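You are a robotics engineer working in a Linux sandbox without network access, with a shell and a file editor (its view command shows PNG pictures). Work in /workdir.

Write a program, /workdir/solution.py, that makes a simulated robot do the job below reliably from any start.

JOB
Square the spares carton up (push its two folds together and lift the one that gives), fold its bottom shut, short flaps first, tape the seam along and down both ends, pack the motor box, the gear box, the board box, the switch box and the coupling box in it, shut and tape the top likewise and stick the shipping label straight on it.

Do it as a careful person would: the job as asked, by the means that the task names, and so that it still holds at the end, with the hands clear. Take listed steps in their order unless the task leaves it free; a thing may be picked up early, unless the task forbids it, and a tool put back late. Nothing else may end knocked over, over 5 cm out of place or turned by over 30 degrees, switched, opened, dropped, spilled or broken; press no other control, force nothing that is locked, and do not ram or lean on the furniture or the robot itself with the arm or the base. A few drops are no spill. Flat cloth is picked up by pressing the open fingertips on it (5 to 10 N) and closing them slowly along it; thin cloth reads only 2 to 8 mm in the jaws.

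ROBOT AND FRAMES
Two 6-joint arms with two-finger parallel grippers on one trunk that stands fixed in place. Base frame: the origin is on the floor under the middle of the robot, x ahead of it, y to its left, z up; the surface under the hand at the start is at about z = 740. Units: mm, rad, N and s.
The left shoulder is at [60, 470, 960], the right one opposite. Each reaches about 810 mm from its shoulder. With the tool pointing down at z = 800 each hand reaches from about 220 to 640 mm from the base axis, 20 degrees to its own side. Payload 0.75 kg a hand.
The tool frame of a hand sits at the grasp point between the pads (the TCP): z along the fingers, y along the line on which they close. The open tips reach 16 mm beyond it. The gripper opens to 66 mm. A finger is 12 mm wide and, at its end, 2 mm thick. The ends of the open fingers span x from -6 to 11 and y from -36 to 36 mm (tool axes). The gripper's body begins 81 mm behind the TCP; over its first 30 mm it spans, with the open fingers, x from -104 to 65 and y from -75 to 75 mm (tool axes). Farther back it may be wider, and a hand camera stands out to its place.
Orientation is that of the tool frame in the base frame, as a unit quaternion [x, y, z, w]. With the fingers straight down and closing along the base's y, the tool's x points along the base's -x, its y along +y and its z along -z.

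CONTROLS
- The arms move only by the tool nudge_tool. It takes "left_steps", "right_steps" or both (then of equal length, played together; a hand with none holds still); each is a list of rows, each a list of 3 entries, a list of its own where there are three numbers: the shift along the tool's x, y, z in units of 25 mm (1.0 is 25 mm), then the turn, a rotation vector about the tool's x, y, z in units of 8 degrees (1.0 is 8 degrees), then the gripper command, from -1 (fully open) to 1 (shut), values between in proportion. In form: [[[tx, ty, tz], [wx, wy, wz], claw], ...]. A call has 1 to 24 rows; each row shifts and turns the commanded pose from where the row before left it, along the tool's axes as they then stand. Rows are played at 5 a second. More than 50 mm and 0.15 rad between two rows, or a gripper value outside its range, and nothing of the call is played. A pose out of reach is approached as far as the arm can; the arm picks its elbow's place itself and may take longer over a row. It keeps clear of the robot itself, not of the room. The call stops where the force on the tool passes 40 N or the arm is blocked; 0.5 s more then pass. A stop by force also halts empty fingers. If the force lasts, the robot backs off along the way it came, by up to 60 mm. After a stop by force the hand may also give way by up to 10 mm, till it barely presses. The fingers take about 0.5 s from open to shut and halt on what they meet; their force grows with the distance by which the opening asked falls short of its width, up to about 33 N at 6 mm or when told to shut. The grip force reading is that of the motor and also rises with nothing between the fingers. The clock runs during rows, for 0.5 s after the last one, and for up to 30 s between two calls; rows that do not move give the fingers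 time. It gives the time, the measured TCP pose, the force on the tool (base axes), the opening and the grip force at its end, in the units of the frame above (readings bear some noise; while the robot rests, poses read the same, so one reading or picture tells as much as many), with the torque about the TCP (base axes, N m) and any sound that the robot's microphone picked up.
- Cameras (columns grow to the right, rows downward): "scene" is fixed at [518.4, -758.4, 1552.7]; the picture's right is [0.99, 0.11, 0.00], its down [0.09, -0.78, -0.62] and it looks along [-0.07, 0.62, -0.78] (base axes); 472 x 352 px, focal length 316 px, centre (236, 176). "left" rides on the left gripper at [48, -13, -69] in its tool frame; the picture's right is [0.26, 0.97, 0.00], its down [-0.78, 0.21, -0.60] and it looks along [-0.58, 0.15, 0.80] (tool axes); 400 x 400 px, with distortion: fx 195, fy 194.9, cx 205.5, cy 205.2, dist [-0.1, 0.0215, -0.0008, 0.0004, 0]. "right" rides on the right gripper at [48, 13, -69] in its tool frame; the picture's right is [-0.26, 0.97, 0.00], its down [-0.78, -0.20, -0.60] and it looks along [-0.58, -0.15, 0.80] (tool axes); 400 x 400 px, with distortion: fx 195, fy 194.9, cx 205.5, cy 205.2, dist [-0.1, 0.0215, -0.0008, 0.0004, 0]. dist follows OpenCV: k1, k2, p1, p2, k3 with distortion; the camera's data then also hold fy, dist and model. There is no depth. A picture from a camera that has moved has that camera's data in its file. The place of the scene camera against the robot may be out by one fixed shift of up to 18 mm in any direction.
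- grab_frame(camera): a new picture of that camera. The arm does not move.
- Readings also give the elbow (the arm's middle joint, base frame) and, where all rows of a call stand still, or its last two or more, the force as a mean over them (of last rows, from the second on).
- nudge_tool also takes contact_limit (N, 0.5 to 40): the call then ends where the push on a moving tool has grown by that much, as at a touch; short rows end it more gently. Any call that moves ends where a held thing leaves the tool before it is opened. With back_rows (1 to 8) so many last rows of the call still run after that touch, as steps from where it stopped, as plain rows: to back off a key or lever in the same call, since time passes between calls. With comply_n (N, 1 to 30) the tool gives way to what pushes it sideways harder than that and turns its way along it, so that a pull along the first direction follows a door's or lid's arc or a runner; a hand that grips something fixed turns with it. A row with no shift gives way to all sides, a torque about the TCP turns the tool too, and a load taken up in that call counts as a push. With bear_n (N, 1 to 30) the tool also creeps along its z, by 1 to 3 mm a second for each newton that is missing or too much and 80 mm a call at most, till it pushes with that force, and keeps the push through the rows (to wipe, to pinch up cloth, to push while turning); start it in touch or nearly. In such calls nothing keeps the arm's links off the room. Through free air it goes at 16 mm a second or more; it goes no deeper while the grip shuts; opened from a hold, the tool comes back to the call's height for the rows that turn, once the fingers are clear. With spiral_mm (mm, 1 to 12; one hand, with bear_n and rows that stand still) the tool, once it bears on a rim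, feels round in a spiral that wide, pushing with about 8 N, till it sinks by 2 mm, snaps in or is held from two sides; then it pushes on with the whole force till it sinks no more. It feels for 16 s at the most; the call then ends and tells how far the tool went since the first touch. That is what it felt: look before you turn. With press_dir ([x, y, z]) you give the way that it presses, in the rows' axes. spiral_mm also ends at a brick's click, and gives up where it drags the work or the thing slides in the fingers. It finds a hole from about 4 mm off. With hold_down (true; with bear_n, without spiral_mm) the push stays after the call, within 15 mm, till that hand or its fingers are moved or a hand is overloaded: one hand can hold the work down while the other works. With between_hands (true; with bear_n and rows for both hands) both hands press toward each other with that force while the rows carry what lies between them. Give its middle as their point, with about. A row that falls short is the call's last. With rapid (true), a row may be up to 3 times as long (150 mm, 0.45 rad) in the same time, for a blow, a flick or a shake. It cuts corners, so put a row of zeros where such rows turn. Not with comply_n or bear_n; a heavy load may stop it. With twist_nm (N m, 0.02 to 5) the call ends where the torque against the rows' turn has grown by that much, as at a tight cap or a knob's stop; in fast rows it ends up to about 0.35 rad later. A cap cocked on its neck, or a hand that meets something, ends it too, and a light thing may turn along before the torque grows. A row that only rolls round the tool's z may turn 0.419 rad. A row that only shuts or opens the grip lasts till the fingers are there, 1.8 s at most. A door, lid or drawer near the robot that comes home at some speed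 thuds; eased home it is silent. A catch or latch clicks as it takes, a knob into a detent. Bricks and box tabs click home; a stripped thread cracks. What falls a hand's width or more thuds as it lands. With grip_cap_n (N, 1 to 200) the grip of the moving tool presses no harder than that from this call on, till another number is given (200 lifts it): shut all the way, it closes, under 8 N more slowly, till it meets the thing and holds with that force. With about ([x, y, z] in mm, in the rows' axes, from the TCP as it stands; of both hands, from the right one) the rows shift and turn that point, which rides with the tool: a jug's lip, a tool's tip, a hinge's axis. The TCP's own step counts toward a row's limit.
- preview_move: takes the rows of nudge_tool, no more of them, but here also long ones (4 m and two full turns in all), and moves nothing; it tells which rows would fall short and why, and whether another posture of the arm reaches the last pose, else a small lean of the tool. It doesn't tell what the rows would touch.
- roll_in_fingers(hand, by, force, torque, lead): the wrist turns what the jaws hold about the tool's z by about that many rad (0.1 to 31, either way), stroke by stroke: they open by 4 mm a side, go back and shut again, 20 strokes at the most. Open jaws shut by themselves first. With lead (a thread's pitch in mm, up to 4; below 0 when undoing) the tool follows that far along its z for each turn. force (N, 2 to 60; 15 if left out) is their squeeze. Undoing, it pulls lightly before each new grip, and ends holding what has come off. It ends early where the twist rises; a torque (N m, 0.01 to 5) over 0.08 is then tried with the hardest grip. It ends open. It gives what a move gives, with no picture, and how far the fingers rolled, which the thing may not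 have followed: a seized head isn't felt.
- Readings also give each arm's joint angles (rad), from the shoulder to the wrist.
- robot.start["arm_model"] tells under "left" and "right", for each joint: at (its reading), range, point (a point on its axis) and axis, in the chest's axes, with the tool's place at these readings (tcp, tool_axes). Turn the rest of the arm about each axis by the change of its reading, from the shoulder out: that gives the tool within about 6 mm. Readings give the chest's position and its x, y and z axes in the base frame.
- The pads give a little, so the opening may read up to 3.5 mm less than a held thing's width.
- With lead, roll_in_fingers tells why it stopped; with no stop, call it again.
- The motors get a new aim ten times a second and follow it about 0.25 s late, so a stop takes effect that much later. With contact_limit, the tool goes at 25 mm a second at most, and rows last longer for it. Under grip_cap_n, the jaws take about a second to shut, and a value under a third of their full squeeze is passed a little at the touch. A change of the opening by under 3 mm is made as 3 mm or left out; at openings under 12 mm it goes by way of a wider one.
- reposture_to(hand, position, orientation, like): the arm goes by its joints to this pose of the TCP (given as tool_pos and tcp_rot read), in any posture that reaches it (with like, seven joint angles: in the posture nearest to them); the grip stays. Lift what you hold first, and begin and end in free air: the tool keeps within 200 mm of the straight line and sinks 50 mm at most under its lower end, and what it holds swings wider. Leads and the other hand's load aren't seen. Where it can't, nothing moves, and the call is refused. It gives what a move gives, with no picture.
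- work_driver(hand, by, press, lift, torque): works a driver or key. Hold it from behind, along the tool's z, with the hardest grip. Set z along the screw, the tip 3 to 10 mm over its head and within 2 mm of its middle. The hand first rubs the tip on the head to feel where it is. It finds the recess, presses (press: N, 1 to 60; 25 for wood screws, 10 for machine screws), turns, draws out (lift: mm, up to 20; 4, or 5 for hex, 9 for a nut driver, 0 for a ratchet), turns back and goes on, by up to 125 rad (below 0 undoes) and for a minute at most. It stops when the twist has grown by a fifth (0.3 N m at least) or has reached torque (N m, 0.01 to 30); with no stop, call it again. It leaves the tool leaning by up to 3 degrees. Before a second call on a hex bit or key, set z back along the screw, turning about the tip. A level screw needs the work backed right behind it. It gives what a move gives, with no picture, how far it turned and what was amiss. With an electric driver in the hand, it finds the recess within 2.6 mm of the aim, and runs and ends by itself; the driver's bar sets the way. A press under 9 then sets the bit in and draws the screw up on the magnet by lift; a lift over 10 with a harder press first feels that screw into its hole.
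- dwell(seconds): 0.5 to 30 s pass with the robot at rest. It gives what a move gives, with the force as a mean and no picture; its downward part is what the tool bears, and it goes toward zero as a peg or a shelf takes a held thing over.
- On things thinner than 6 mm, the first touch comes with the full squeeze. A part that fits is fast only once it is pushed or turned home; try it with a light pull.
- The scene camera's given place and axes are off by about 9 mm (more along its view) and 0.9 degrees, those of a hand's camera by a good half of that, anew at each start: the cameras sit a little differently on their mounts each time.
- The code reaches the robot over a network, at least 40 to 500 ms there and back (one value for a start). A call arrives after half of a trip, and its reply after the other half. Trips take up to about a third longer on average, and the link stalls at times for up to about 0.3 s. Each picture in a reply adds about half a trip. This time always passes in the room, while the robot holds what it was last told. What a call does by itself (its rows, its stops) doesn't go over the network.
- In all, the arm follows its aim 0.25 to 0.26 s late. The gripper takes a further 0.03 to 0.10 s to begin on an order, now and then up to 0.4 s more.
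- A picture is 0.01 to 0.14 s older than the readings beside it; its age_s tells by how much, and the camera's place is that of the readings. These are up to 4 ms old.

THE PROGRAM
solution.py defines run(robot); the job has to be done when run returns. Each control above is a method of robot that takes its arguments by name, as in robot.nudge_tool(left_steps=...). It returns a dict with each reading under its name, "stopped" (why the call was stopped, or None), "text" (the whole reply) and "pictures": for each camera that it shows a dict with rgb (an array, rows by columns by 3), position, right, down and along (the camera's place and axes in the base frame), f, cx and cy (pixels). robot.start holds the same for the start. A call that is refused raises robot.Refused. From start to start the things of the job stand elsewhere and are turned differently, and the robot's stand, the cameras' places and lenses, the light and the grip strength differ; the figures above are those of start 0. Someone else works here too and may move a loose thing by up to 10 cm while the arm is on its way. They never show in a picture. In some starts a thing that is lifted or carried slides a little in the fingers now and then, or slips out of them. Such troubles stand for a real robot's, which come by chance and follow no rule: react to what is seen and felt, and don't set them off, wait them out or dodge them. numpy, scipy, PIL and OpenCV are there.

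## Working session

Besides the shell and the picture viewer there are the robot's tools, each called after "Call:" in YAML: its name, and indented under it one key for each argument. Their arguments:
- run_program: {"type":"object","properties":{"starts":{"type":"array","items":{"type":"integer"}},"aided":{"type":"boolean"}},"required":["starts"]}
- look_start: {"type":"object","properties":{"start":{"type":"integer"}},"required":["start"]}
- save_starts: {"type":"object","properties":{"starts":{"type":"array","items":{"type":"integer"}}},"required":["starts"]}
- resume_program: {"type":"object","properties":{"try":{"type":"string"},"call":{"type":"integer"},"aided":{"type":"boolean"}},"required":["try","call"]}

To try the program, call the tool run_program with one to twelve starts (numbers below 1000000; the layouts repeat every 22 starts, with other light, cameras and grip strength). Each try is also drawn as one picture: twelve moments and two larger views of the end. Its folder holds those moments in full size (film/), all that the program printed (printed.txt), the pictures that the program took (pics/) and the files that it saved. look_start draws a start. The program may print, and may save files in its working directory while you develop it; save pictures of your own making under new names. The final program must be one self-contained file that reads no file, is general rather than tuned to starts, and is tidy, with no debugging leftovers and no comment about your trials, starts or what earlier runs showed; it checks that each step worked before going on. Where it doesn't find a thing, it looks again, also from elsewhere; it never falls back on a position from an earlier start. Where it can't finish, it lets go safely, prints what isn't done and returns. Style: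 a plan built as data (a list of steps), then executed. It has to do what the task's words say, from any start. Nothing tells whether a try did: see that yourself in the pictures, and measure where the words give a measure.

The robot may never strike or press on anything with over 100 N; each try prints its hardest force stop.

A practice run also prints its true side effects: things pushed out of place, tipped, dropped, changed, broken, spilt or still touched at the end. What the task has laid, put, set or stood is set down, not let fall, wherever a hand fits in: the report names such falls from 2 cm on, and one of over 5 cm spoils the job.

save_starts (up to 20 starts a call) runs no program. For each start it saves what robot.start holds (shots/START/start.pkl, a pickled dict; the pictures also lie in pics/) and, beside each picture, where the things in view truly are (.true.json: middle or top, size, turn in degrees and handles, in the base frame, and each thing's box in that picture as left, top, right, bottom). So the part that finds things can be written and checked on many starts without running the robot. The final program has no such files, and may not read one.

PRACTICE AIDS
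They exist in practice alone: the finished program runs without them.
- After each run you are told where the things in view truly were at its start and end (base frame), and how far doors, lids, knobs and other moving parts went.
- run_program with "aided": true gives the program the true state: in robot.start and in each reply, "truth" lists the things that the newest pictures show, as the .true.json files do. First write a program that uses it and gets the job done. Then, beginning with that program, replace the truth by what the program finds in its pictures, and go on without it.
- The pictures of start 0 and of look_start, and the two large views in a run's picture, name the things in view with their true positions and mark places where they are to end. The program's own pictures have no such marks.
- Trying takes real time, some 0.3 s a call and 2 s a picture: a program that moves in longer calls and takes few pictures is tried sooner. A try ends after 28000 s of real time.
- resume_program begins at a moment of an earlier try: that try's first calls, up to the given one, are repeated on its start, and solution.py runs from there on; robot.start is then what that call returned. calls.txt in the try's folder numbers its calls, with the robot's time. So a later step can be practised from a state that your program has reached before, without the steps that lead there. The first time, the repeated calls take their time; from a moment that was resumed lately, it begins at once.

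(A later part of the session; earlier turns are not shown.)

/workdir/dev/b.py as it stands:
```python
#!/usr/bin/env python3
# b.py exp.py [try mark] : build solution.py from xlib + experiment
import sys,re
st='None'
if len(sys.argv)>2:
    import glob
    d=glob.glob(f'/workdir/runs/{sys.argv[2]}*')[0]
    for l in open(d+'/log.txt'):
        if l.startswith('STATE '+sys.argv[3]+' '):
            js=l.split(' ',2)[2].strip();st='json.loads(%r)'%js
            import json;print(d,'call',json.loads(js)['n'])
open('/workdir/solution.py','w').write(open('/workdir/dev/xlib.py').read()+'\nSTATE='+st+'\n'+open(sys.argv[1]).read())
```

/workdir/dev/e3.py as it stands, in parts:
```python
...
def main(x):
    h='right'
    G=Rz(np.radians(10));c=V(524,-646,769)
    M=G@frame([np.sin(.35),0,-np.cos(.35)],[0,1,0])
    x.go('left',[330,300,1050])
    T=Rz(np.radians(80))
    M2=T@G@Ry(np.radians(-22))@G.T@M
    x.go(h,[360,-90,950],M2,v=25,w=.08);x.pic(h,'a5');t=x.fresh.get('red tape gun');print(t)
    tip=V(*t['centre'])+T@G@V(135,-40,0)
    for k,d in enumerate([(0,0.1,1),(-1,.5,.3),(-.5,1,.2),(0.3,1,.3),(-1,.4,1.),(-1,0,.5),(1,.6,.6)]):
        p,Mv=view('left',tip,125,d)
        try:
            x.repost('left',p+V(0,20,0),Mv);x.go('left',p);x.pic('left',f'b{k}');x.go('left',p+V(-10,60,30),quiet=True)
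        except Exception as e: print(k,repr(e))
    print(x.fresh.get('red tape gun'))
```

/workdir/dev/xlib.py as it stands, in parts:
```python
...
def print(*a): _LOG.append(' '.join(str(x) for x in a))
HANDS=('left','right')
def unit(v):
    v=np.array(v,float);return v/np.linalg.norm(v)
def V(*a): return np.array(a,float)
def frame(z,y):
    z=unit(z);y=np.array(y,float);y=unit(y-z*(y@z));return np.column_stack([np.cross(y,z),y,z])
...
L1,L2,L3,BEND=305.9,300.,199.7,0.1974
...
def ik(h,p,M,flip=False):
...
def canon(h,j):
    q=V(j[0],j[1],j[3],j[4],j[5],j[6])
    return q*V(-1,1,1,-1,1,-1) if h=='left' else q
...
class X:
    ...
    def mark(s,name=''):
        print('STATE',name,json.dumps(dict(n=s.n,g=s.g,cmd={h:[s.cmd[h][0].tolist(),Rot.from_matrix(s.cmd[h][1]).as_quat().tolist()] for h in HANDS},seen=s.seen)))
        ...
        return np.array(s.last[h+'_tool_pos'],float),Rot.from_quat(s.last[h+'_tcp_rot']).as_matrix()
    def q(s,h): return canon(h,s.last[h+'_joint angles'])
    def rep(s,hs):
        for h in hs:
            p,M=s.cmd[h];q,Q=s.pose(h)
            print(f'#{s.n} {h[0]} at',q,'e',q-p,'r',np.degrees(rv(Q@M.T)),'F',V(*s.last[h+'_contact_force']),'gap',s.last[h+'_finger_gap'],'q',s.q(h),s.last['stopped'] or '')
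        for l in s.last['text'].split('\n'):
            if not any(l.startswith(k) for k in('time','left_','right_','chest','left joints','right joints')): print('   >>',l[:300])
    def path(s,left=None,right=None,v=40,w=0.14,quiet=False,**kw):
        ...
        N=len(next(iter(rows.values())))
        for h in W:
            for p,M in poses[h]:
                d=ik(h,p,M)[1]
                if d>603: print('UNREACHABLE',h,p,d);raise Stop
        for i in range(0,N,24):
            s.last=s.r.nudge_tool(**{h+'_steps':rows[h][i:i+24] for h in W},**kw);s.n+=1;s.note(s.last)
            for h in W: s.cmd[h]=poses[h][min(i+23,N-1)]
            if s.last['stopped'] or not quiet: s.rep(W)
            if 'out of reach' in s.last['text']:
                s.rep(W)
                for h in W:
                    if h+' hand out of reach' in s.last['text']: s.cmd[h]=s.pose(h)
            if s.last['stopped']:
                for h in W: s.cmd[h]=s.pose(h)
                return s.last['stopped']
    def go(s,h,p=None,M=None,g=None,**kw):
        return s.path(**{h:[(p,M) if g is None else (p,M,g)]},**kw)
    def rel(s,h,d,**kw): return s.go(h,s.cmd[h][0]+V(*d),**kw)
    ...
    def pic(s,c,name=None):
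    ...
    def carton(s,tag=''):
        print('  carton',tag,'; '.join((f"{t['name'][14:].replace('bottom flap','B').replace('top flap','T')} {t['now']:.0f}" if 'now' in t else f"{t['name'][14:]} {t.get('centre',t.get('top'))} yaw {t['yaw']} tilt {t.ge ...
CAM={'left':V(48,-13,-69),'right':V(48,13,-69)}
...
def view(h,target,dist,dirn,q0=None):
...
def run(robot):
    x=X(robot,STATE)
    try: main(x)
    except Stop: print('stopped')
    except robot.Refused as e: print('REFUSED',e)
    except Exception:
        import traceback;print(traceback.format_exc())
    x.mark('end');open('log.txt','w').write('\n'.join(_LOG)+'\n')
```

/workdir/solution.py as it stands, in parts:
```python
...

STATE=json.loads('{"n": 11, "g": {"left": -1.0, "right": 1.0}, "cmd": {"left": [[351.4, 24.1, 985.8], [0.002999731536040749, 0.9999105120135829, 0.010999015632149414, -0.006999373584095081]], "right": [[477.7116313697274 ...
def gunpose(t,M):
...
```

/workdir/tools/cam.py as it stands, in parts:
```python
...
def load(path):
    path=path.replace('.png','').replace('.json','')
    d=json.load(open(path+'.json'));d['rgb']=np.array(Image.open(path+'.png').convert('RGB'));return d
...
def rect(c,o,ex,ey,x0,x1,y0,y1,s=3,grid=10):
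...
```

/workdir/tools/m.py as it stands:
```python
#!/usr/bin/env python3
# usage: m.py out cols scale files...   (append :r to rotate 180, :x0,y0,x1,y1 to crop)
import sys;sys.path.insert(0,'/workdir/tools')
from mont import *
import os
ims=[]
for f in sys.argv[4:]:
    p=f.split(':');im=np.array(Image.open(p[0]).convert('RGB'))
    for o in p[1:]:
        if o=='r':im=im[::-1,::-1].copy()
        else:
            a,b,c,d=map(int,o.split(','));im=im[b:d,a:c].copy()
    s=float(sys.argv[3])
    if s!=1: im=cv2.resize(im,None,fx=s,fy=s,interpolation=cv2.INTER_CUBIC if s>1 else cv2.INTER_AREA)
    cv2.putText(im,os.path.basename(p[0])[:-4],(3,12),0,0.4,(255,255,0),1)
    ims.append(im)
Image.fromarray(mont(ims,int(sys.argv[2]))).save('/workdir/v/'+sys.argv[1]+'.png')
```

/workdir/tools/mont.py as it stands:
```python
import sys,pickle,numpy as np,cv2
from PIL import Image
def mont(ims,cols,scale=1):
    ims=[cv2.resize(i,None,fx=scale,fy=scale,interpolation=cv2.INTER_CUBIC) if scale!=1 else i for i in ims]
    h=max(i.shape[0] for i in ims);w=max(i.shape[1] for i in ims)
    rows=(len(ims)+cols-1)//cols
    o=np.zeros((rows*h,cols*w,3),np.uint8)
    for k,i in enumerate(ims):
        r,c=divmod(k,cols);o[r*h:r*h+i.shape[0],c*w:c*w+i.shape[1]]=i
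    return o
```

```bash
cd /workdir; cat > tools/truth.py <<'E'
import json,os,numpy as np
def layout(L):
    T={}
    for i in range(L%22,200,22):
        if not os.path.exists(f'/workdir/shots/{i}'):continue
        for c in ['scene','right','left']:
            for t in json.load(open(f'/workdir/shots/{i}/pics/000_{c}.true.json'))['things']: T[t['name']]=t
    if 'spares carton' not in T:
        t=T['spares carton inside'];a=np.radians(t['yaw']);c=np.array(t['top'][:2])+44*np.array([-np.sin(a),np.cos(a)])
        T['spares carton']=dict(centre=[round(c[0]),round(c[1]),742],yaw=t['yaw'],size=[240,101,4])
    return T
E
python3 - <<'E'
import sys;sys.path.insert(0,'tools')
from cam import *;from mont import mont;from truth import layout
ims=[]
for L in range(22):
    T=layout(L)
    f=lambda n:('-' if n not in T else f"{T[n]['centre'][0]:.0f},{T[n]['centre'][1]:.0f},{T[n]['yaw']:.0f}")
    print(L,'C',f('spares carton'),'G',f('red tape gun'),'F',f('label feeder'),'Lb',f('shipping label'),'Lf',f('leaflet'),'|',*[f(n+' box') for n in('motor','gear','board','switch','coupling')])
    st=[]
    for i in range(L,80,22):
        c=load(f'shots/{i}/pics/000_scene');im=rect(c,[0,0,740],[0,-1,0],[1,0,0],-520,900,100,1000,.3,0).astype(float)
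        m=im.sum(2)>0;im[~m]=np.nan;im*=100/np.nanmean(im);st.append(im)
    st=np.array(st);sc=np.nan_to_num(st.sum(3),nan=-1);o=np.nan_to_num(np.nanmedian(st,0)).clip(0,255).astype(np.uint8)
    P=lambda x,y:(int((-y+520)*.3),int((1000-x)*.3))
    for y in(470,-470):
        for r in(600,740):cv2.circle(o,P(60,y),int(r*.3),(255,255,0),1)
    cv2.line(o,P(100,0),P(1000,0),(255,255,255),1);cv2.line(o,P(300,520),P(300,-900),(255,255,255),1)
    for n,t in T.items():
        if 'size' in t and 'centre' in t:
            a=np.radians(t['yaw']);u=np.array([np.cos(a),np.sin(a)]);v=np.array([-u[1],u[0]]);c=np.array(t['centre'][:2]);sx,sy=t['size'][:2]
            if n=='spares carton': c=c+u*85;sx=410;sy=265
            cv2.polylines(o,[np.array([P(*(c+u*sx/2*i+v*sy/2*j)) for i,j in((1,1),(1,-1),(-1,-1),(-1,1))])],True,(255,0,255),1)
    cv2.putText(o,str(L),(3,15),0,.6,(255,255,255),2);ims.append(o)
Image.fromarray(mont(ims,4)).save('v/a.png')
E
```

```text
0 C 420,-255,-71 G - F 582,169,-75 Lb 557,162,-75 Lf - | 376,-40,-94 441,101,21 501,-26,-78 379,195,48 593,-157,106
1 C 490,-125,-90 G - F - Lb 645,175,-90 Lf - | 375,85,-87 424,287,179 484,161,162 553,245,-156 508,78,30
2 C 418,-255,-84 G - F - Lb 656,139,-99 Lf - | 485,-36,-76 635,-163,-6 395,72,154 413,210,-140 579,-52,-180
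3 C 459,-259,-96 G - F - Lb 636,68,-91 Lf - | 378,-41,-119 375,94,6 620,-61,-107 518,181,150 470,93,-40
4 C 423,-209,-82 G - F - Lb 674,164,-112 Lf - | 366,66,-66 658,-118,-44 392,218,-75 505,132,95 521,-26,-32
5 C 447,-242,-106 G - F - Lb 633,84,-108 Lf - | 378,45,163 393,169,165 503,129,-76 461,-63,88 549,-55,-88
6 C 366,-274,-68 G - F 610,64,-76 Lb 585,58,-76 Lf - | 464,137,17 361,128,3 460,-44,165 473,48,29 667,-140,-179
7 C 500,-209,-68 G 524,-596,10 F 712,145,-87 Lb 686,143,-87 Lf - | 347,7,-180 379,179,7 525,13,158 571,102,21 536,269,-164
8 C 490,-175,-90 G - F - Lb 645,125,-90 Lf - | 395,42,-91 403,156,93 524,37,-29 547,206,-90 425,240,100
9 C 455,-124,-100 G - F - Lb 704,175,-102 Lf - | 369,158,-108 421,263,-109 497,68,72 581,239,-16 586,47,-153
10 C 441,-346,-88 G - F - Lb 652,-105,-96 Lf 767,-541,-91 | 339,-98,-179 313,3,-173 432,84,-177 493,-148,160 488,-22,150
11 C 445,-220,-108 G - F 658,81,-98 Lb 632,85,-98 Lf - | 314,25,-97 526,237,-41 392,4,88 401,190,117 587,-53,-171
12 C 479,-377,-70 G - F 567,-40,-78 Lb 542,-45,-78 Lf - | 422,10,102 318,-182,165 559,-172,-40 353,148,-114 430,-146,-5
13 C 426,-266,-86 G 424,-696,10 F 608,38,-86 Lb 582,36,-86 Lf - | 311,-57,-80 349,102,150 392,-36,97 497,-91,-25 498,162,-72
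14 C 414,-289,-78 G - F 624,54,-103 Lb 599,60,-103 Lf - | 402,13,-177 377,154,53 502,-97,133 488,154,-109 595,-192,-19
15 C 361,-123,-69 G - F 632,144,-68 Lb 608,135,-68 Lf - | 486,218,-83 387,188,-2 570,-48,-55 481,101,37 348,74,-76
16 C 503,-168,-89 G - F - Lb 696,148,-91 Lf - | 425,81,68 441,279,-73 565,140,-166 673,-172,74 540,42,-25
17 C 452,-308,-72 G - F - Lb 647,-68,-80 Lf - | 441,12,-39 382,175,-74 436,-109,10 555,86,-87 481,112,-129
18 C 447,-268,-82 G - F - Lb 596,127,-90 Lf - | 359,-68,150 386,90,23 590,-50,86 661,-188,53 491,114,95
19 C 345,-236,-78 G - F - Lb 590,90,-74 Lf - | 358,-41,-172 357,41,163 602,-54,-10 373,163,165 475,55,8
20 C 383,-243,-78 G - F - Lb 646,80,-104 Lf 792,-340,-82 | 513,111,101 384,185,132 400,-26,163 509,-17,74 586,-76,-75
21 C 520,-334,-109 G - F 661,-61,-73 Lb 637,-68,-73 Lf - | 305,-135,-133 332,9,-134 401,-92,-84 521,-59,125 456,71,-150<stdin>:12: RuntimeWarning: All-NaN slice encountered
```

View /workdir/v/a.png

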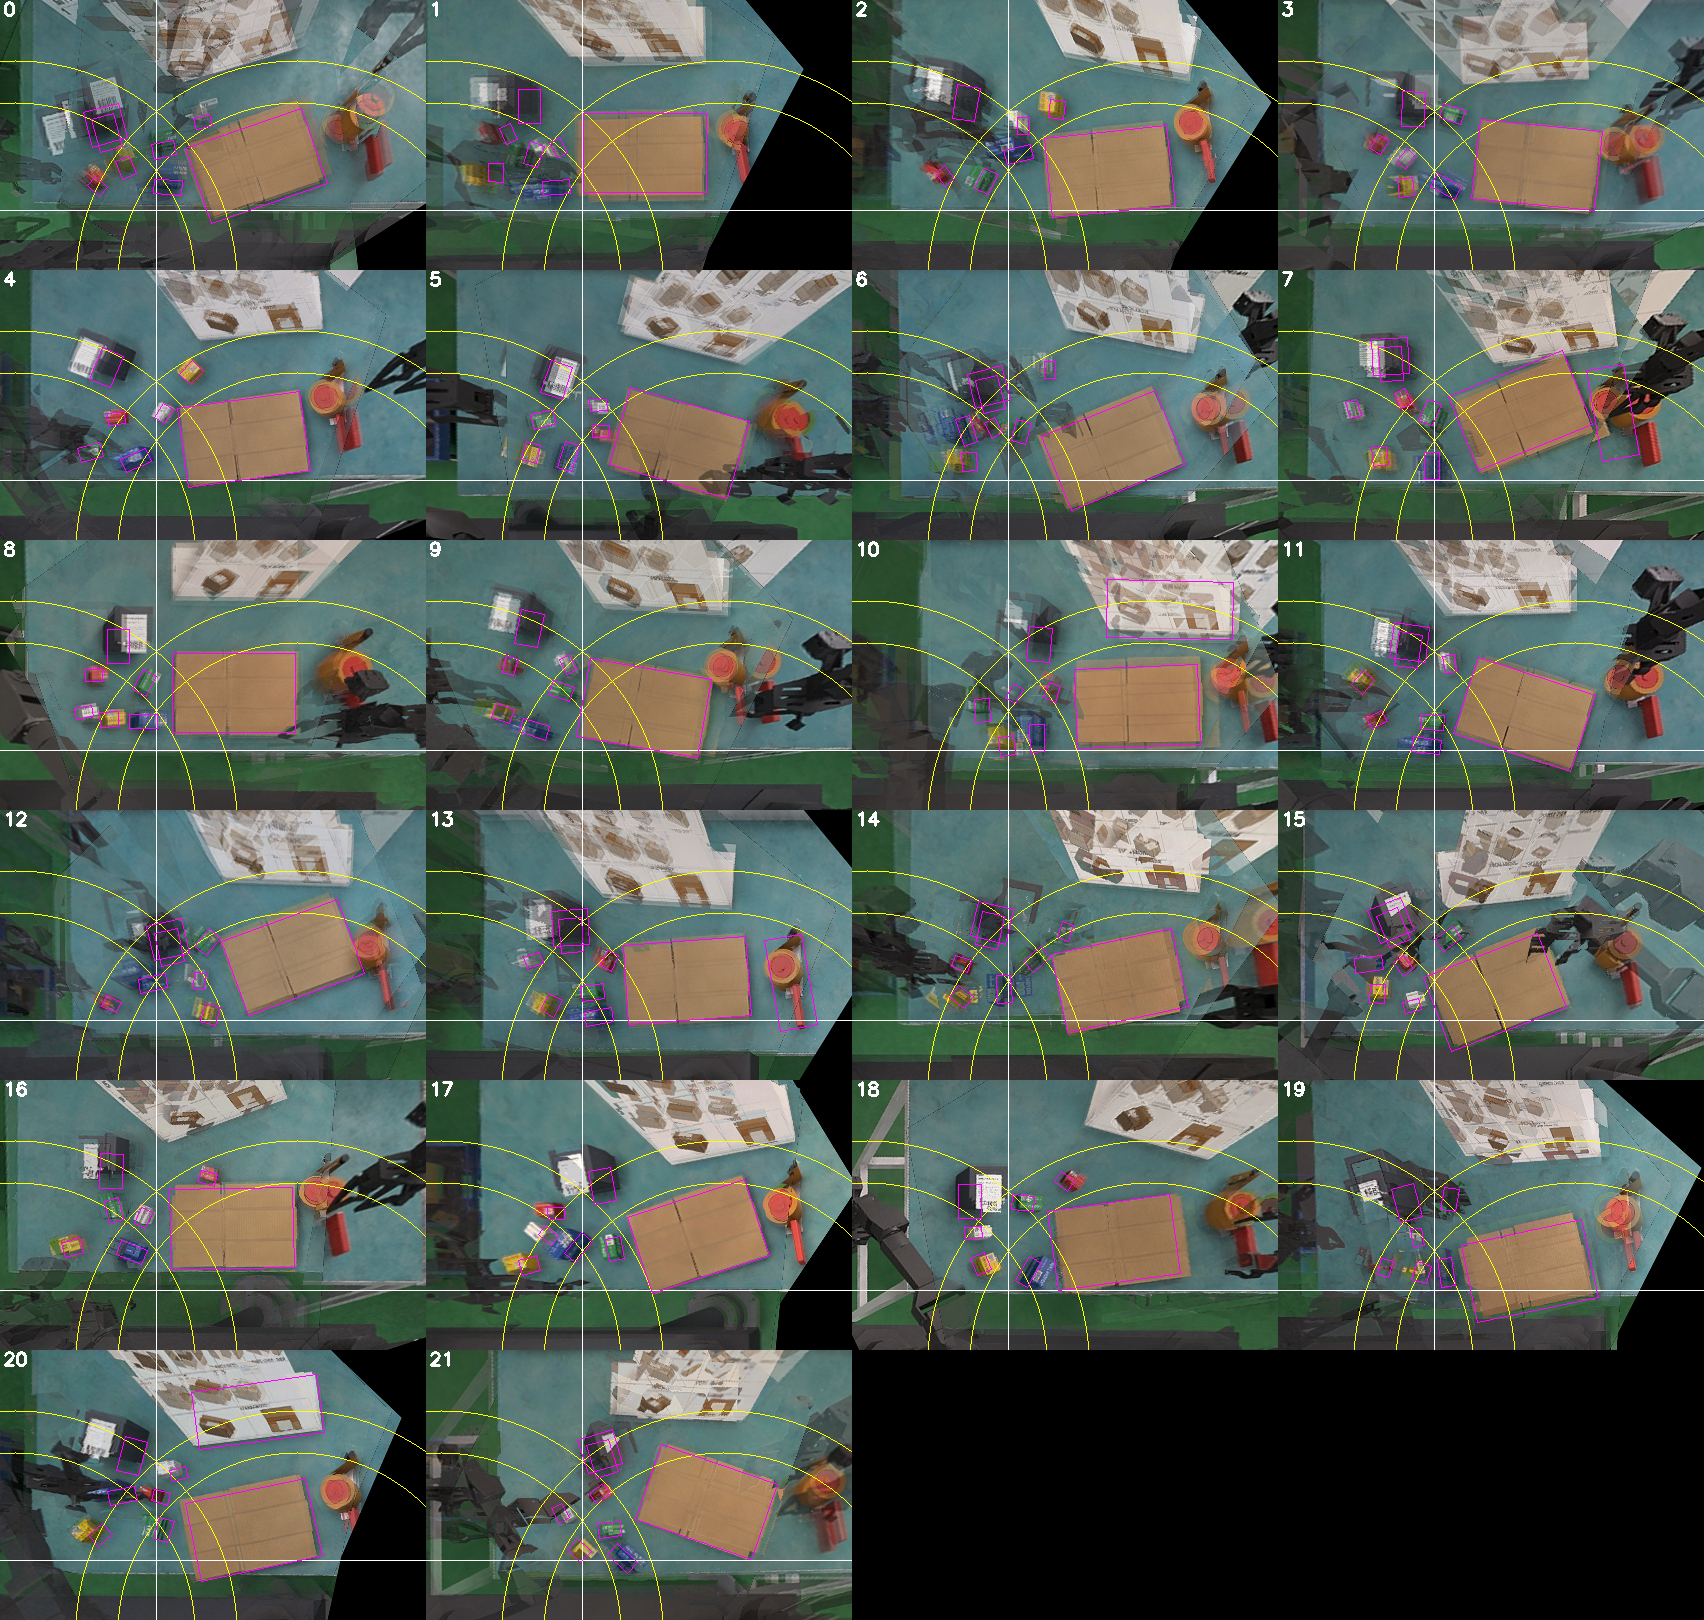

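```bash
cd /workdir
cat > dev/e4.py <<'E'
def tip(p,M): return V(*p)-M[:,2]*16
def main(x):
    c=V(490,-125,740);u=V(0,-1,0);Z=V(0,0,1)
    ML=frame(V(.25,-.55,-.8),V(1,0,0));MR=frame(V(0,.7,-.7),V(-1,0,0))
    print(ML,MR)
    l=c-u*132;r=c+u*302
    x.path(left=[(tip(l+Z*120,ML),ML,1)],right=[(tip(r+Z*140,MR),MR,1)])
    x.path(left=[(tip(l+Z*15,ML),ML,1)],right=[(tip(r+Z*15,MR),MR,1)],v=20)
    x.path(left=[(tip(l-Z*2,ML),ML,1)],right=[(tip(r-Z*2,MR),MR,1)],v=5)
    x.pic('right','r0');x.pic('left','l0');x.pic('scene','s0');x.carton()
    x.mark('down')
    l=c-u*117;r=c+u*280
    x.path(left=[(tip(l-Z*2,ML),ML,1)],right=[(tip(r-Z*2,MR),MR,1)],v=5)
    x.pic('scene','s1');x.carton()
    for a in(10,20,40,60,80,95):
        t=np.radians(a);p=c+u*(120+158*np.cos(t))+Z*(158*np.sin(t)-2)
        x.go('right',tip(p,MR),v=10);x.pic('scene',f's{a:03d}');x.carton(a)
    x.mark('sq')
    x.rel('right',[0,-60,0],v=10);x.pic('scene','s200');x.carton()
E
dev/b.py dev/e4.py
```

```text
(no output)
```

Call:
run_program:
  starts: [1]
  aided: true

```text
start 1: the program ran to its end; ended at 22 s after 22 calls; force stops 0; side effects: sc carton is still touched; picture: runs/010_start1/film.png
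truly, at the start (base frame, mm): motor box middle [375.0, 85.0, 763.0], turned -87.0 degrees; spares carton inside top [445.0, -125.0, 828.0], turned -90.0 degrees; gear box middle [424.0, 287.0, 756.0], turned 179.0 degrees; board box middle [484.0, 161.0, 751.0], turned 162.0 degrees; switch box middle [553.0, 245.0, 753.0], turned -156.0 degrees; coupling box middle [508.0, 78.0, 755.0], turned 30.0 degrees; shipping label middle [645.0, 175.0, 815.0], turned -90.0 degrees; spares carton left bottom flap middle [400.0, -90.0, 749.0], turned to 0.0 degrees (shut 90.0, open 0.0); spares carton front bottom flap middle [396.0, -125.0, 742.0], turned to 0.0 degrees (shut 90.0, open 0.0); spares carton left wall middle [490.0, -90.0, 749.0], turned to 2.0 degrees (shut 90.0, open 0.0); spares carton back bottom flap middle [396.0, -295.0, 752.0], turned to 0.0 degrees (shut 90.0, open 0.0); spares carton right bottom flap middle [400.0, -330.0, 745.0], turned to -0.0 degrees (shut 90.0, open 0.0); spares carton back wall middle [490.0, -295.0, 752.0], turned to 178.0 degrees (shut 90.0, open 0.0); spares carton left top flap middle [580.0, -90.0, 749.0], turned to 0.0 degrees (shut 90.0, open 0.0); spares carton front top flap middle [584.0, -125.0, 742.0], turned to 0.0 degrees (shut 90.0, open 0.0); spares carton right wall middle [490.0, -330.0, 745.0], turned to 2.0 degrees (shut 90.0, open 0.0)
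truly, at the end (base frame, mm): spares carton middle [490.0, -129.0, 746.0], turned -89.0 degrees; motor box middle [375.0, 85.0, 763.0], turned -87.0 degrees; spares carton inside top [445.0, -133.0, 833.0], turned -89.0 degrees; gear box middle [424.0, 287.0, 756.0], turned 179.0 degrees; board box middle [484.0, 161.0, 751.0], turned 162.0 degrees; switch box middle [553.0, 245.0, 753.0], turned -156.0 degrees; coupling box middle [508.0, 78.0, 755.0], turned 30.0 degrees; shipping label middle [645.0, 175.0, 815.0], turned -90.0 degrees; spares carton left wall middle [490.0, -94.0, 754.0], turned to 2.0 degrees (shut 90.0, open 0.0); spares carton left top flap middle [580.0, -94.0, 754.0], turned to 0.0 degrees (shut 90.0, open 0.0); spares carton left bottom flap middle [400.0, -95.0, 754.0], turned to 0.0 degrees (shut 90.0, open 0.0); spares carton back wall middle [491.0, -299.0, 750.0], turned to 178.0 degrees (shut 90.0, open 0.0); spares carton front top flap middle [584.0, -128.0, 746.0], turned to -0.0 degrees (shut 90.0, open 0.0); spares carton front bottom flap middle [396.0, -130.0, 746.0], turned to -0.0 degrees (shut 90.0, open 0.0); spares carton right wall middle [492.0, -335.0, 742.0], turned to 2.0 degrees (shut 90.0, open 0.0); spares carton back top flap middle [585.0, -299.0, 750.0], turned to 0.0 degrees (shut 90.0, open 0.0)
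truly, parts that move: spares carton left bottom flap turns from 90 (shut) to 0 (open) degrees: 0 at the start, 0 to 0 on the way, 0 at the end; spares carton front bottom flap turns from 90 (shut) to 0 (open) degrees: 0 at the start, 0 to 0 on the way, -0 at the end; spares carton left wall turns from 90 (shut) to 0 (open) degrees: 2 at the start, 2 to 2 on the way, 2 at the end; spares carton back bottom flap turns from 90 (shut) to 0 (open) degrees: 0 at the start, 0 to 0 on the way, 0 at the end; spares carton right bottom flap turns from 90 (shut) to 0 (open) degrees: -0 at the start, -0 to -0 on the way, 0 at the end; spares carton back wall turns from 90 (shut) to 0 (open) degrees: 178 at the start, 178 to 178 on the way, 178 at the end; spares carton left top flap turns from 90 (shut) to 0 (open) degrees: 0 at the start, 0 to 0 on the way, 0 at the end; spares carton front top flap turns from 90 (shut) to 0 (open) degrees: 0 at the start, 0 to 0 on the way, -0 at the end
```

```bash
cd /workdir; dev/p 010 200; P=runs/010_start1; tools/m.py a 3 1.3 $P/r0.png $P/l0.png $P/s0.png $P/s1.png $P/s010.png $P/s040.png
```

```text
/workdir/runs/010_start1
[[-0.   1.   0.2]
 [ 0.8  0.1 -0.5]
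 [-0.6  0.2 -0.8]] [[-0.  -1.   0. ]
 [-0.7  0.   0.7]
 [-0.7  0.  -0.7]]
#1 l at [481.7  15.7 873.6] e [-4.3 -0.1  0.8] r [ 0.1  0.3 -0.2] F [-8.5  7.7  2.1] gap 0.0 q [-0.7  0.7  1.3 -0.4  0.6  1. ] 
#1 r at [ 486.1 -434.4  887.8] e [-3.9  3.9 -3.5] r [ 1.   0.6 -0.1] F [-9.   1.6  2.2] gap 0.0 q [-0.2  0.5  1.7  0.8  1.3 -2.2] 
#2 l at [484.5  13.6 771.3] e [-1.5 -2.2  3.5] r [-0.3  0.1 -0.2] F [-5.   5.3  4.2] gap 0.0 q [-0.7  0.9  1.3 -0.6  0.4  1.3] 
#2 r at [ 486.6 -433.9  765.7] e [-3.4  4.4 -0.6] r [ 1.1  0.6 -0.2] F [-7.7  1.2  4.8] gap 0.0 q [-0.2  0.8  1.7  0.9  1.1 -2.4] 
#3 l at [485.5  13.1 760.7] e [-0.5 -2.7  9.9] r [-0.6  0.3  0.1] F [-10.5  10.9  13.3] gap 0.0 q [-0.7  0.9  1.3 -0.7  0.4  1.3] 
#3 r at [ 486.3 -426.8  753.5] e [-3.7 11.5  4.2] r [1.5 0.4 0.8] F [-13.7   2.3  12.3] gap 0.0 q [-0.2  0.8  1.7  0.9  1.1 -2.4] 
  carton   [490.0, -122.0, 744.0] yaw -90.0 tilt 1; back wall 178; inside [445.0, -124.0, 831.0] yaw -90.0 tilt None; left B 0; left T 0; left wall 2; right B -0; right T -0; right wall 2
#7 l at [497.9   8.8 760.9] e [11.9  8.  10.1] r [-0.5 -0.3  1.3] F [-13.5  17.5  14.6] gap 0.0 q [-0.7  0.9  1.3 -0.6  0.4  1.2] 
#7 r at [ 490.4 -424.2  752. ] e [ 0.4 -7.9  2.7] r [ 1.3 -0.3 -0.6] F [ 0.7 -8.9  7.3] gap 0.0 q [-0.2  0.8  1.7  0.9  1.1 -2.4] 
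  carton   [491.0, -121.0, 747.0] yaw -90.0 tilt 2; back wall 178; inside [446.0, -124.0, 834.0] yaw -90.0 tilt None; left B 0; left T 0; left wall 2; right B 0; right T 0; right wall 2
#9 r at [ 487.5 -406.3  767.8] e [-2.5  5.6 -9. ] r [1.1 0.8 0.2] F [ 8.6 -2.2 -7.1] gap 0.0 q [-0.2  0.7  1.7  0.9  1.1 -2.4] 
  carton 10  [490.0, -127.0, 746.0] yaw -90.0 tilt 2; back B 0; back wall 178; inside [446.0, -130.0, 833.0] yaw -90.0 tilt None; left B 0; left T 0; left wall 2; right B 0; right T 0; right wall 2
#11 r at [ 488.2 -401.2  794.4] e [-1.8  3.6 -9. ] r [ 1.1  0.8 -0.2] F [ 7.4 -1.9 -6.4] gap 0.0 q [-0.2  0.7  1.7  0.9  1.1 -2.3] 
  carton 20  [490.0, -128.0, 746.0] yaw -89.0 tilt 2; back T 0; back wall 178; inside [445.0, -132.0, 833.0] yaw -89.0 tilt None; left B 0; left T 0; left wall 2; right B 0; right T 0; right wall 2
#13 r at [ 489.2 -376.1  843.1] e [-0.8  1.2 -7.8] r [ 1.   0.8 -0.1] F [ 8.6 -1.8 -6.1] gap 0.0 q [-0.1  0.6  1.7  0.9  1.2 -2.2] 
  carton 40  [490.0, -128.0, 746.0] yaw -89.0 tilt 2; back T 0; back wall 178; inside [445.0, -132.0, 833.0] yaw -89.0 tilt None; left B 0; left T 0; left wall 2; right B 0; right T 0; right wall 2
#15 r at [ 486.3 -335.3  877.4] e [-3.7  0.  -8.7] r [0.9 1.2 0.2] F [ 5.6 -0.5 -4.5] gap 0.0 q [-0.   0.5  1.7  0.9  1.2 -2.1] 
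  carton 60  [490.0, -129.0, 746.0] yaw -89.0 tilt 2; back B 0; back wall 178; front B -0; front T -0; inside [445.0, -132.0, 833.0] yaw -89.0 tilt None; left B 0; left T 0; left wall 2; right wall 2
#17 r at [ 486.2 -284.7  894.9] e [ -3.8  -0.9 -10. ] r [0.5 1.6 0.1] F [ 0.6 -0.7 -4.1] gap 0.0 q [ 0.1  0.5  1.7  0.9  1.1 -1.9] 
  carton 80  [490.0, -129.0, 746.0] yaw -89.0 tilt 2; back B 0; back wall 178; front B -0; front T -0; inside [445.0, -132.0, 833.0] yaw -89.0 tilt None; left B 0; left T 0; left wall 2; right wall 2
#19 r at [ 487.5 -243.   903.4] e [-2.5 -0.5 -3.3] r [0.3 0.7 0.2] F [-5.2 -2.1 -1.2] gap 0.0 q [ 0.2  0.5  1.7  0.9  1.1 -1.9] 
  carton 95  [490.0, -129.0, 746.0] yaw -89.0 tilt 2; back B 0; back T 0; back wall 178; front B -0; front T -0; left B 0; left T 0; left wall 2; right wall 2
#21 r at [ 489.2 -299.   899.8] e [-0.8  3.5 -6.9] r [ 0.7  1.2 -0.1] F [10.5  1.  -3.5] gap 0.0 q [ 0.1  0.4  1.7  0.9  1.1 -2. ] 
  carton   [490.0, -129.0, 746.0] yaw -89.0 tilt 2; back T 0; back wall 178; front B -0; front T -0; inside [445.0, -133.0, 833.0] yaw -89.0 tilt None; left B 0; left T 0; left wall 2; right wall 2
```

View /workdir/v/a.png

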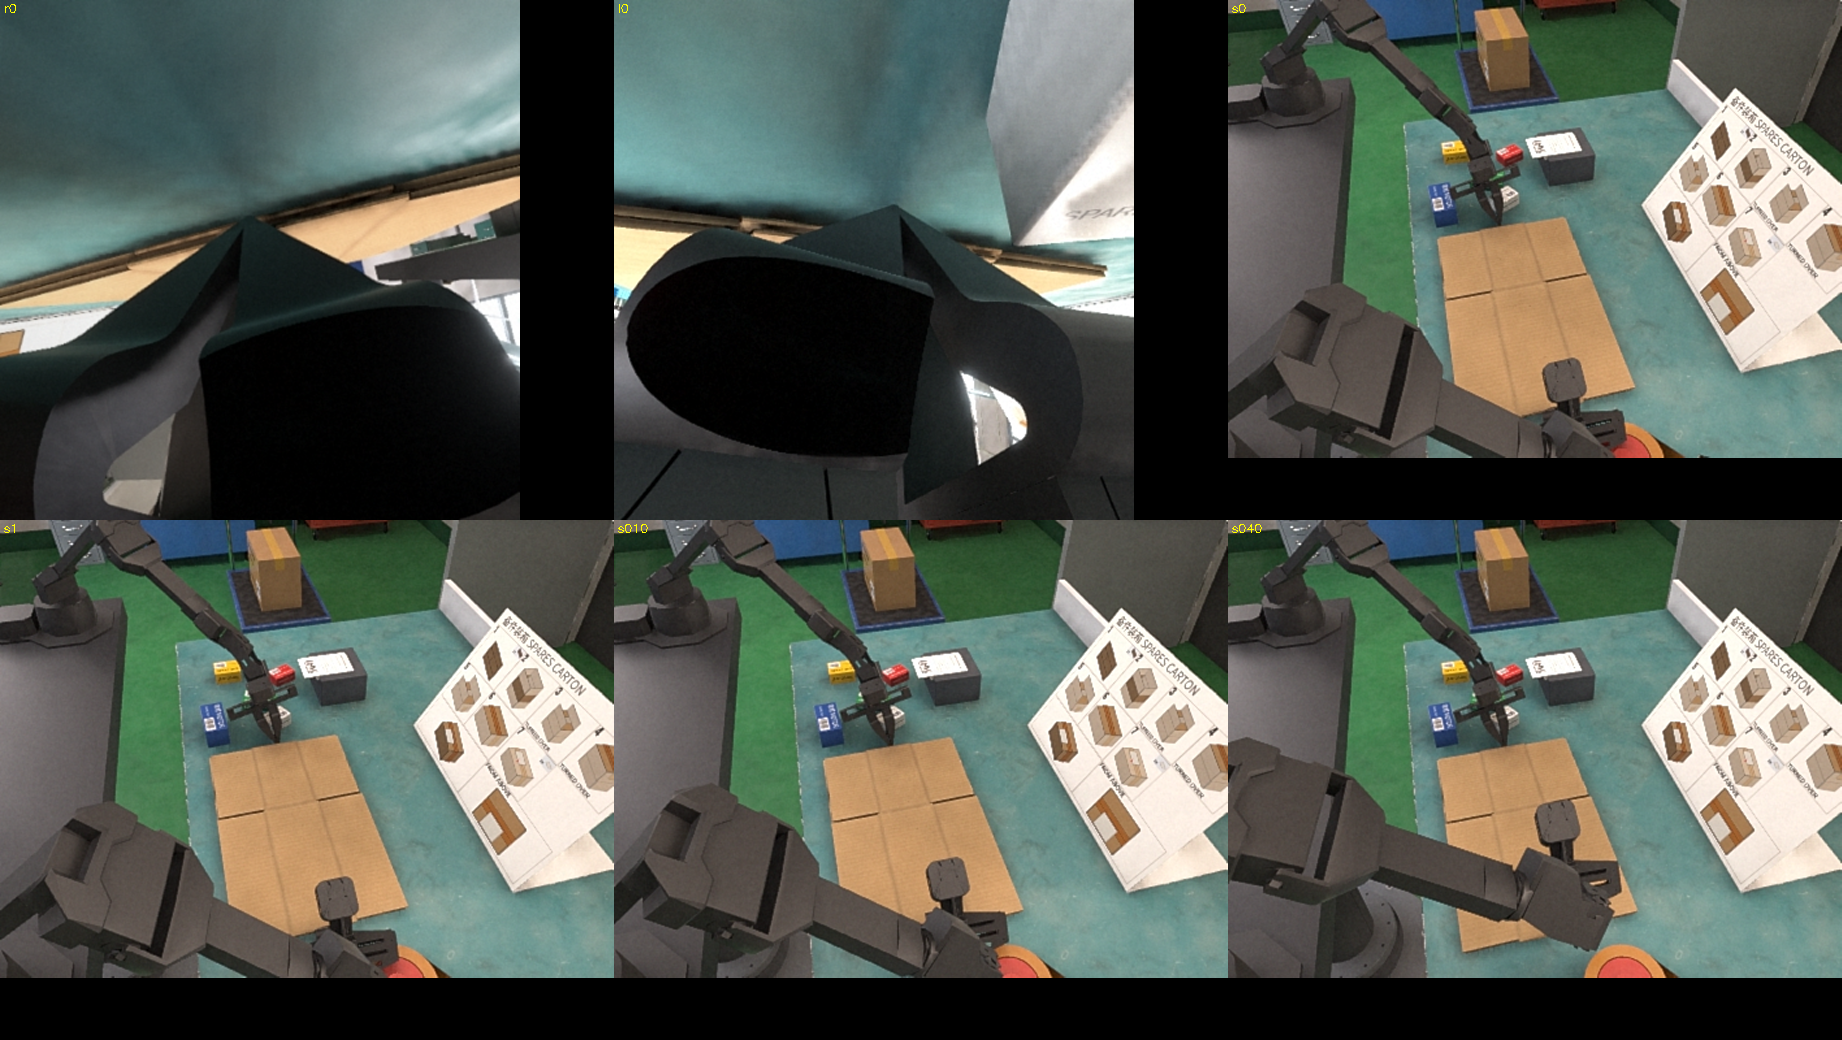

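```bash
cd /workdir; python3 - <<'E'
s=open('dev/xlib.py').read()
s=s.replace("            if s.last['stopped'] or not quiet: s.rep(W)\n","""            DATA.append(dict(n=s.n,kw=kw,path={h:[[p.tolist(),Rot.from_matrix(M).as_quat().tolist()] for p,M in poses[h][i:i+24]] for h in W},read={k:v for k,v in s.last.items() if k.startswith(('left','right','stopped','time'))}))
            if s.last['stopped'] or not quiet: s.rep(W)
""")
s=s.replace("_LOG=[]","_LOG=[];DATA=[]")
s=s.replace("x.mark('end');","x.mark('end');json.dump(DATA,open('data.json','w'));")
s=s.replace("'gap',s.last[h+'_finger_gap'],'q',s.q(h),","'g',s.last[h+'_finger_gap'],")
s=s.replace("""for n,t in sorted(s.fresh.items()) if n.startswith('spares')))""","""for n,t in sorted(s.fresh.items()) if n.startswith('spares') and 'inside' not in n and abs(t.get('now',9))>1.5))""")
open('dev/xlib.py','w').write(s)
E
cat > dev/e5.py <<'E'
def main(x):
    rng=np.random.default_rng(1);t=x.seen['spares carton inside'];c=V(*t['top']);c[2]=740;c[0]+=44
    x.pic('scene','s')
    for k in range(14):
        W={}
        for h in HANDS:
            while 1:
                d=unit(V(rng.uniform(-1,.3),rng.uniform(-1,.5) if h=='right' else rng.uniform(.3,1.2),1))
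                tg=c+V(0,-70 if h=='right' else 60,0)
                p,M=view(h,tg,rng.uniform(260,340),d)
                if ik(h,p,M)[1]<570 and p[2]>880 and p[0]<600 and p[0]>260:break
            W[h]=(p,M)
        h=HANDS[k//7];p,M=W[h]
        if k==0: x.go('right',[330,-500,1050])
        if k==7: x.go('left',[330,400,1050])
        x.go(h,p,M);x.pic(h,f'c{k:02d}a')
        for j in range(4):
            d=rng.normal(size=3)*rng.choice([3,8,15]);r=Rot.from_rotvec(rng.normal(size=3)*rng.choice([0,.02,.05])).as_matrix()
            if ik(h,p+d,r@M)[1]<595: x.go(h,p+d,r@M,v=rng.choice([5,20]))
        x.go(h,p,M);x.pic(h,f'c{k:02d}b')
E
dev/b.py dev/e5.py
```

```text
(no output)
```

Call:
run_program:
  starts: [1,23]
  aided: true

```text
start 1: the program ran to its end; ended at 123 s after 115 calls; force stops 0; side effects: none; picture: runs/011_start1/film.png
truly, at the start (base frame, mm): motor box middle [375.0, 85.0, 763.0], turned -87.0 degrees; spares carton inside top [445.0, -125.0, 828.0], turned -90.0 degrees; gear box middle [424.0, 287.0, 756.0], turned 179.0 degrees; board box middle [484.0, 161.0, 751.0], turned 162.0 degrees; switch box middle [553.0, 245.0, 753.0], turned -156.0 degrees; coupling box middle [508.0, 78.0, 755.0], turned 30.0 degrees; shipping label middle [645.0, 175.0, 815.0], turned -90.0 degrees; spares carton left bottom flap middle [400.0, -90.0, 749.0], turned to 0.0 degrees (shut 90.0, open 0.0); spares carton front bottom flap middle [396.0, -125.0, 742.0], turned to 0.0 degrees (shut 90.0, open 0.0); spares carton left wall middle [490.0, -90.0, 749.0], turned to 2.0 degrees (shut 90.0, open 0.0); spares carton back bottom flap middle [396.0, -295.0, 752.0], turned to 0.0 degrees (shut 90.0, open 0.0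); spares carton right bottom flap middle [400.0, -330.0, 745.0], turned to -0.0 degrees (shut 90.0, open 0.0); spares carton back wall middle [490.0, -295.0, 752.0], turned to 178.0 degrees (shut 90.0, open 0.0); spares carton left top flap middle [580.0, -90.0, 749.0], turned to 0.0 degrees (shut 90.0, open 0.0); spares carton front top flap middle [584.0, -125.0, 742.0], turned to 0.0 degrees (shut 90.0, open 0.0); spares carton right wall middle [490.0, -330.0, 745.0], turned to 2.0 degrees (shut 90.0, open 0.0)
truly, at the end (base frame, mm): spares carton middle [490.0, -125.0, 742.0], turned -90.0 degrees; motor box middle [375.0, 85.0, 763.0], turned -87.0 degrees; spares carton inside top [445.0, -125.0, 828.0], turned -90.0 degrees; board box middle [484.0, 161.0, 751.0], turned 162.0 degrees; switch box middle [553.0, 245.0, 753.0], turned -156.0 degrees; coupling box middle [508.0, 78.0, 755.0], turned 30.0 degrees; shipping label middle [645.0, 175.0, 815.0], turned -90.0 degrees; spares carton back bottom flap middle [396.0, -295.0, 752.0], turned to 0.0 degrees (shut 90.0, open 0.0); spares carton back wall middle [490.0, -295.0, 752.0], turned to 178.0 degrees (shut 90.0, open 0.0); spares carton right bottom flap middle [400.0, -330.0, 745.0], turned to -0.0 degrees (shut 90.0, open 0.0); spares carton right wall middle [490.0, -330.0, 745.0], turned to 2.0 degrees (shut 90.0, open 0.0); spares carton back top flap middle [584.0, -295.0, 752.0], turned to 0.0 degrees (shut 90.0, open 0.0); spares carton right top flap middle [580.0, -330.0, 745.0], turned to -0.0 degrees (shut 90.0, open 0.0); spares carton front bottom flap middle [396.0, -125.0, 742.0], turned to 0.0 degrees (shut 90.0, open 0.0); spares carton left bottom flap middle [400.0, -90.0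, 749.0], turned to 0.0 degrees (shut 90.0, open 0.0); spares carton left wall middle [490.0, -90.0, 749.0], turned to 2.0 degrees (shut 90.0, open 0.0)
truly, parts that move: spares carton left bottom flap turns from 90 (shut) to 0 (open) degrees: 0 at the start, 0 to 0 on the way, 0 at the end; spares carton front bottom flap turns from 90 (shut) to 0 (open) degrees: 0 at the start, 0 to 0 on the way, 0 at the end; spares carton left wall turns from 90 (shut) to 0 (open) degrees: 2 at the start, 2 to 2 on the way, 2 at the end; spares carton back bottom flap turns from 90 (shut) to 0 (open) degrees: 0 at the start, 0 to 0 on the way, 0 at the end; spares carton right bottom flap turns from 90 (shut) to 0 (open) degrees: -0 at the start, -0 to -0 on the way, -0 at the end; spares carton back wall turns from 90 (shut) to 0 (open) degrees: 178 at the start, 178 to 178 on the way, 178 at the end; spares carton left top flap turns from 90 (shut) to 0 (open) degrees: 0 at the start, 0 to 0 on the way, 0 at the end; spares carton front top flap turns from 90 (shut) to 0 (open) degrees: 0 at the start, 0 to 0 on the way, 0 at the end

start 23: the program ran to its end; ended at 151 s after 115 calls; force stops 0; side effects: none; picture: runs/011_start23/film.png
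truly, at the start (base frame, mm): motor box middle [375.0, 85.0, 763.0], turned -87.0 degrees; spares carton inside top [445.0, -125.0, 828.0], turned -90.0 degrees; gear box middle [424.0, 287.0, 756.0], turned 179.0 degrees; board box middle [484.0, 161.0, 751.0], turned 162.0 degrees; switch box middle [553.0, 245.0, 753.0], turned -156.0 degrees; coupling box middle [508.0, 78.0, 755.0], turned 30.0 degrees; shipping label middle [645.0, 175.0, 815.0], turned -90.0 degrees; spares carton front bottom flap middle [396.0, -125.0, 742.0], turned to 0.0 degrees (shut 90.0, open 0.0); spares carton left bottom flap middle [400.0, -90.0, 749.0], turned to 0.0 degrees (shut 90.0, open 0.0); spares carton left wall middle [490.0, -90.0, 749.0], turned to 2.0 degrees (shut 90.0, open 0.0); spares carton back bottom flap middle [396.0, -295.0, 752.0], turned to 0.0 degrees (shut 90.0, open 0.0); spares carton back wall middle [490.0, -295.0, 752.0], turned to 178.0 degrees (shut 90.0, open 0.0); spares carton right bottom flap middle [400.0, -330.0, 745.0], turned to -0.0 degrees (shut 90.0, open 0.0); spares carton right wall middle [490.0, -330.0, 745.0], turned to 2.0 degrees (shut 90.0, open 0.0); spares carton left top flap middle [580.0, -90.0, 749.0], turned to 0.0 degrees (shut 90.0, open 0.0); spares carton front top flap middle [584.0, -125.0, 742.0], turned to 0.0 degrees (shut 90.0, open 0.0)
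truly, at the end (base frame, mm): spares carton middle [490.0, -125.0, 742.0], turned -90.0 degrees; motor box middle [375.0, 85.0, 763.0], turned -87.0 degrees; gear box middle [424.0, 287.0, 756.0], turned 179.0 degrees; board box middle [484.0, 161.0, 751.0], turned 162.0 degrees; switch box middle [553.0, 245.0, 753.0], turned -156.0 degrees; coupling box middle [508.0, 78.0, 755.0], turned 30.0 degrees; shipping label middle [645.0, 175.0, 815.0], turned -90.0 degrees; spares carton back bottom flap middle [396.0, -295.0, 752.0], turned to 0.0 degrees (shut 90.0, open 0.0); spares carton back wall middle [490.0, -295.0, 752.0], turned to 178.0 degrees (shut 90.0, open 0.0); spares carton right bottom flap middle [400.0, -330.0, 745.0], turned to -0.0 degrees (shut 90.0, open 0.0); spares carton right wall middle [490.0, -330.0, 745.0], turned to 2.0 degrees (shut 90.0, open 0.0); spares carton back top flap middle [584.0, -295.0, 752.0], turned to 0.0 degrees (shut 90.0, open 0.0); spares carton front bottom flap middle [396.0, -125.0, 742.0], turned to 0.0 degrees (shut 90.0, open 0.0); spares carton left bottom flap middle [400.0, -90.0, 749.0], turned to 0.0 degrees (shut 90.0, open 0.0); spares carton left wall middle [490.0, -90.0, 749.0], turned to 2.0 degrees (shut 90.0, open 0.0); spares carton front top flap middle [584.0, -125.0, 742.0], turned to 0.0 degrees (shut 90.0, open 0.0)
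truly, parts that move: spares carton front bottom flap turns from 90 (shut) to 0 (open) degrees: 0 at the start, 0 to 0 on the way, 0 at the end; spares carton left bottom flap turns from 90 (shut) to 0 (open) degrees: 0 at the start, 0 to 0 on the way, 0 at the end; spares carton left wall turns from 90 (shut) to 0 (open) degrees: 2 at the start, 2 to 2 on the way, 2 at the end; spares carton back bottom flap turns from 90 (shut) to 0 (open) degrees: 0 at the start, 0 to 0 on the way, 0 at the end; spares carton back wall turns from 90 (shut) to 0 (open) degrees: 178 at the start, 178 to 178 on the way, 178 at the end; spares carton right bottom flap turns from 90 (shut) to 0 (open) degrees: -0 at the start, -0 to -0 on the way, -0 at the end; spares carton right wall turns from 90 (shut) to 0 (open) degrees: 2 at the start, 2 to 2 on the way, 2 at the end; spares carton left top flap turns from 90 (shut) to 0 (open) degrees: 0 at the start, 0 to 0 on the way, 0 at the end
```

```bash
cd /workdir; cat > tools/jerr.py <<'E'
import sys;sys.path.insert(0,'dev')
import builtins,json
from xlib import *
print=builtins.print
import matplotlib;matplotlib.use('Agg');import matplotlib.pyplot as plt
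fig,ax=plt.subplots(4,6,figsize=(18,10));row=0
for run in sys.argv[1:]:
  D=json.load(open(f'runs/{run}/data.json'))
  for h in HANDS:
    prev=None;E=[];DQ=[]
    for d in D:
        if h not in d['path']:continue
        p,q=d['path'][h][-1];qm=canon(h,d['read'][h+'_joint angles'])
        qc=min((ik(h,V(*p),Rot.from_quat(q).as_matrix(),f)[0] for f in(0,1)),key=lambda a:np.abs(a-qm).sum())
        if prev is not None: E.append(qm-qc);DQ.append(qm-prev)
        prev=qm
    E=np.array(E);DQ=np.array(DQ)
    for j in range(6): ax[row,j].plot(np.clip(DQ[:,j],-.1,.1),E[:,j],'.');ax[row,j].grid();ax[row,j].set_ylim(-.04,.04)
    row+=1
plt.tight_layout();plt.savefig('v/a.png',dpi=80)
E
python3 tools/jerr.py 011_start1 011_start23 2>&1 | tail -3
```

```text
    import matplotlib;matplotlib.use('Agg');import matplotlib.pyplot as plt
    ^^^^^^^^^^^^^^^^^
ModuleNotFoundError: No module named 'matplotlib'
```

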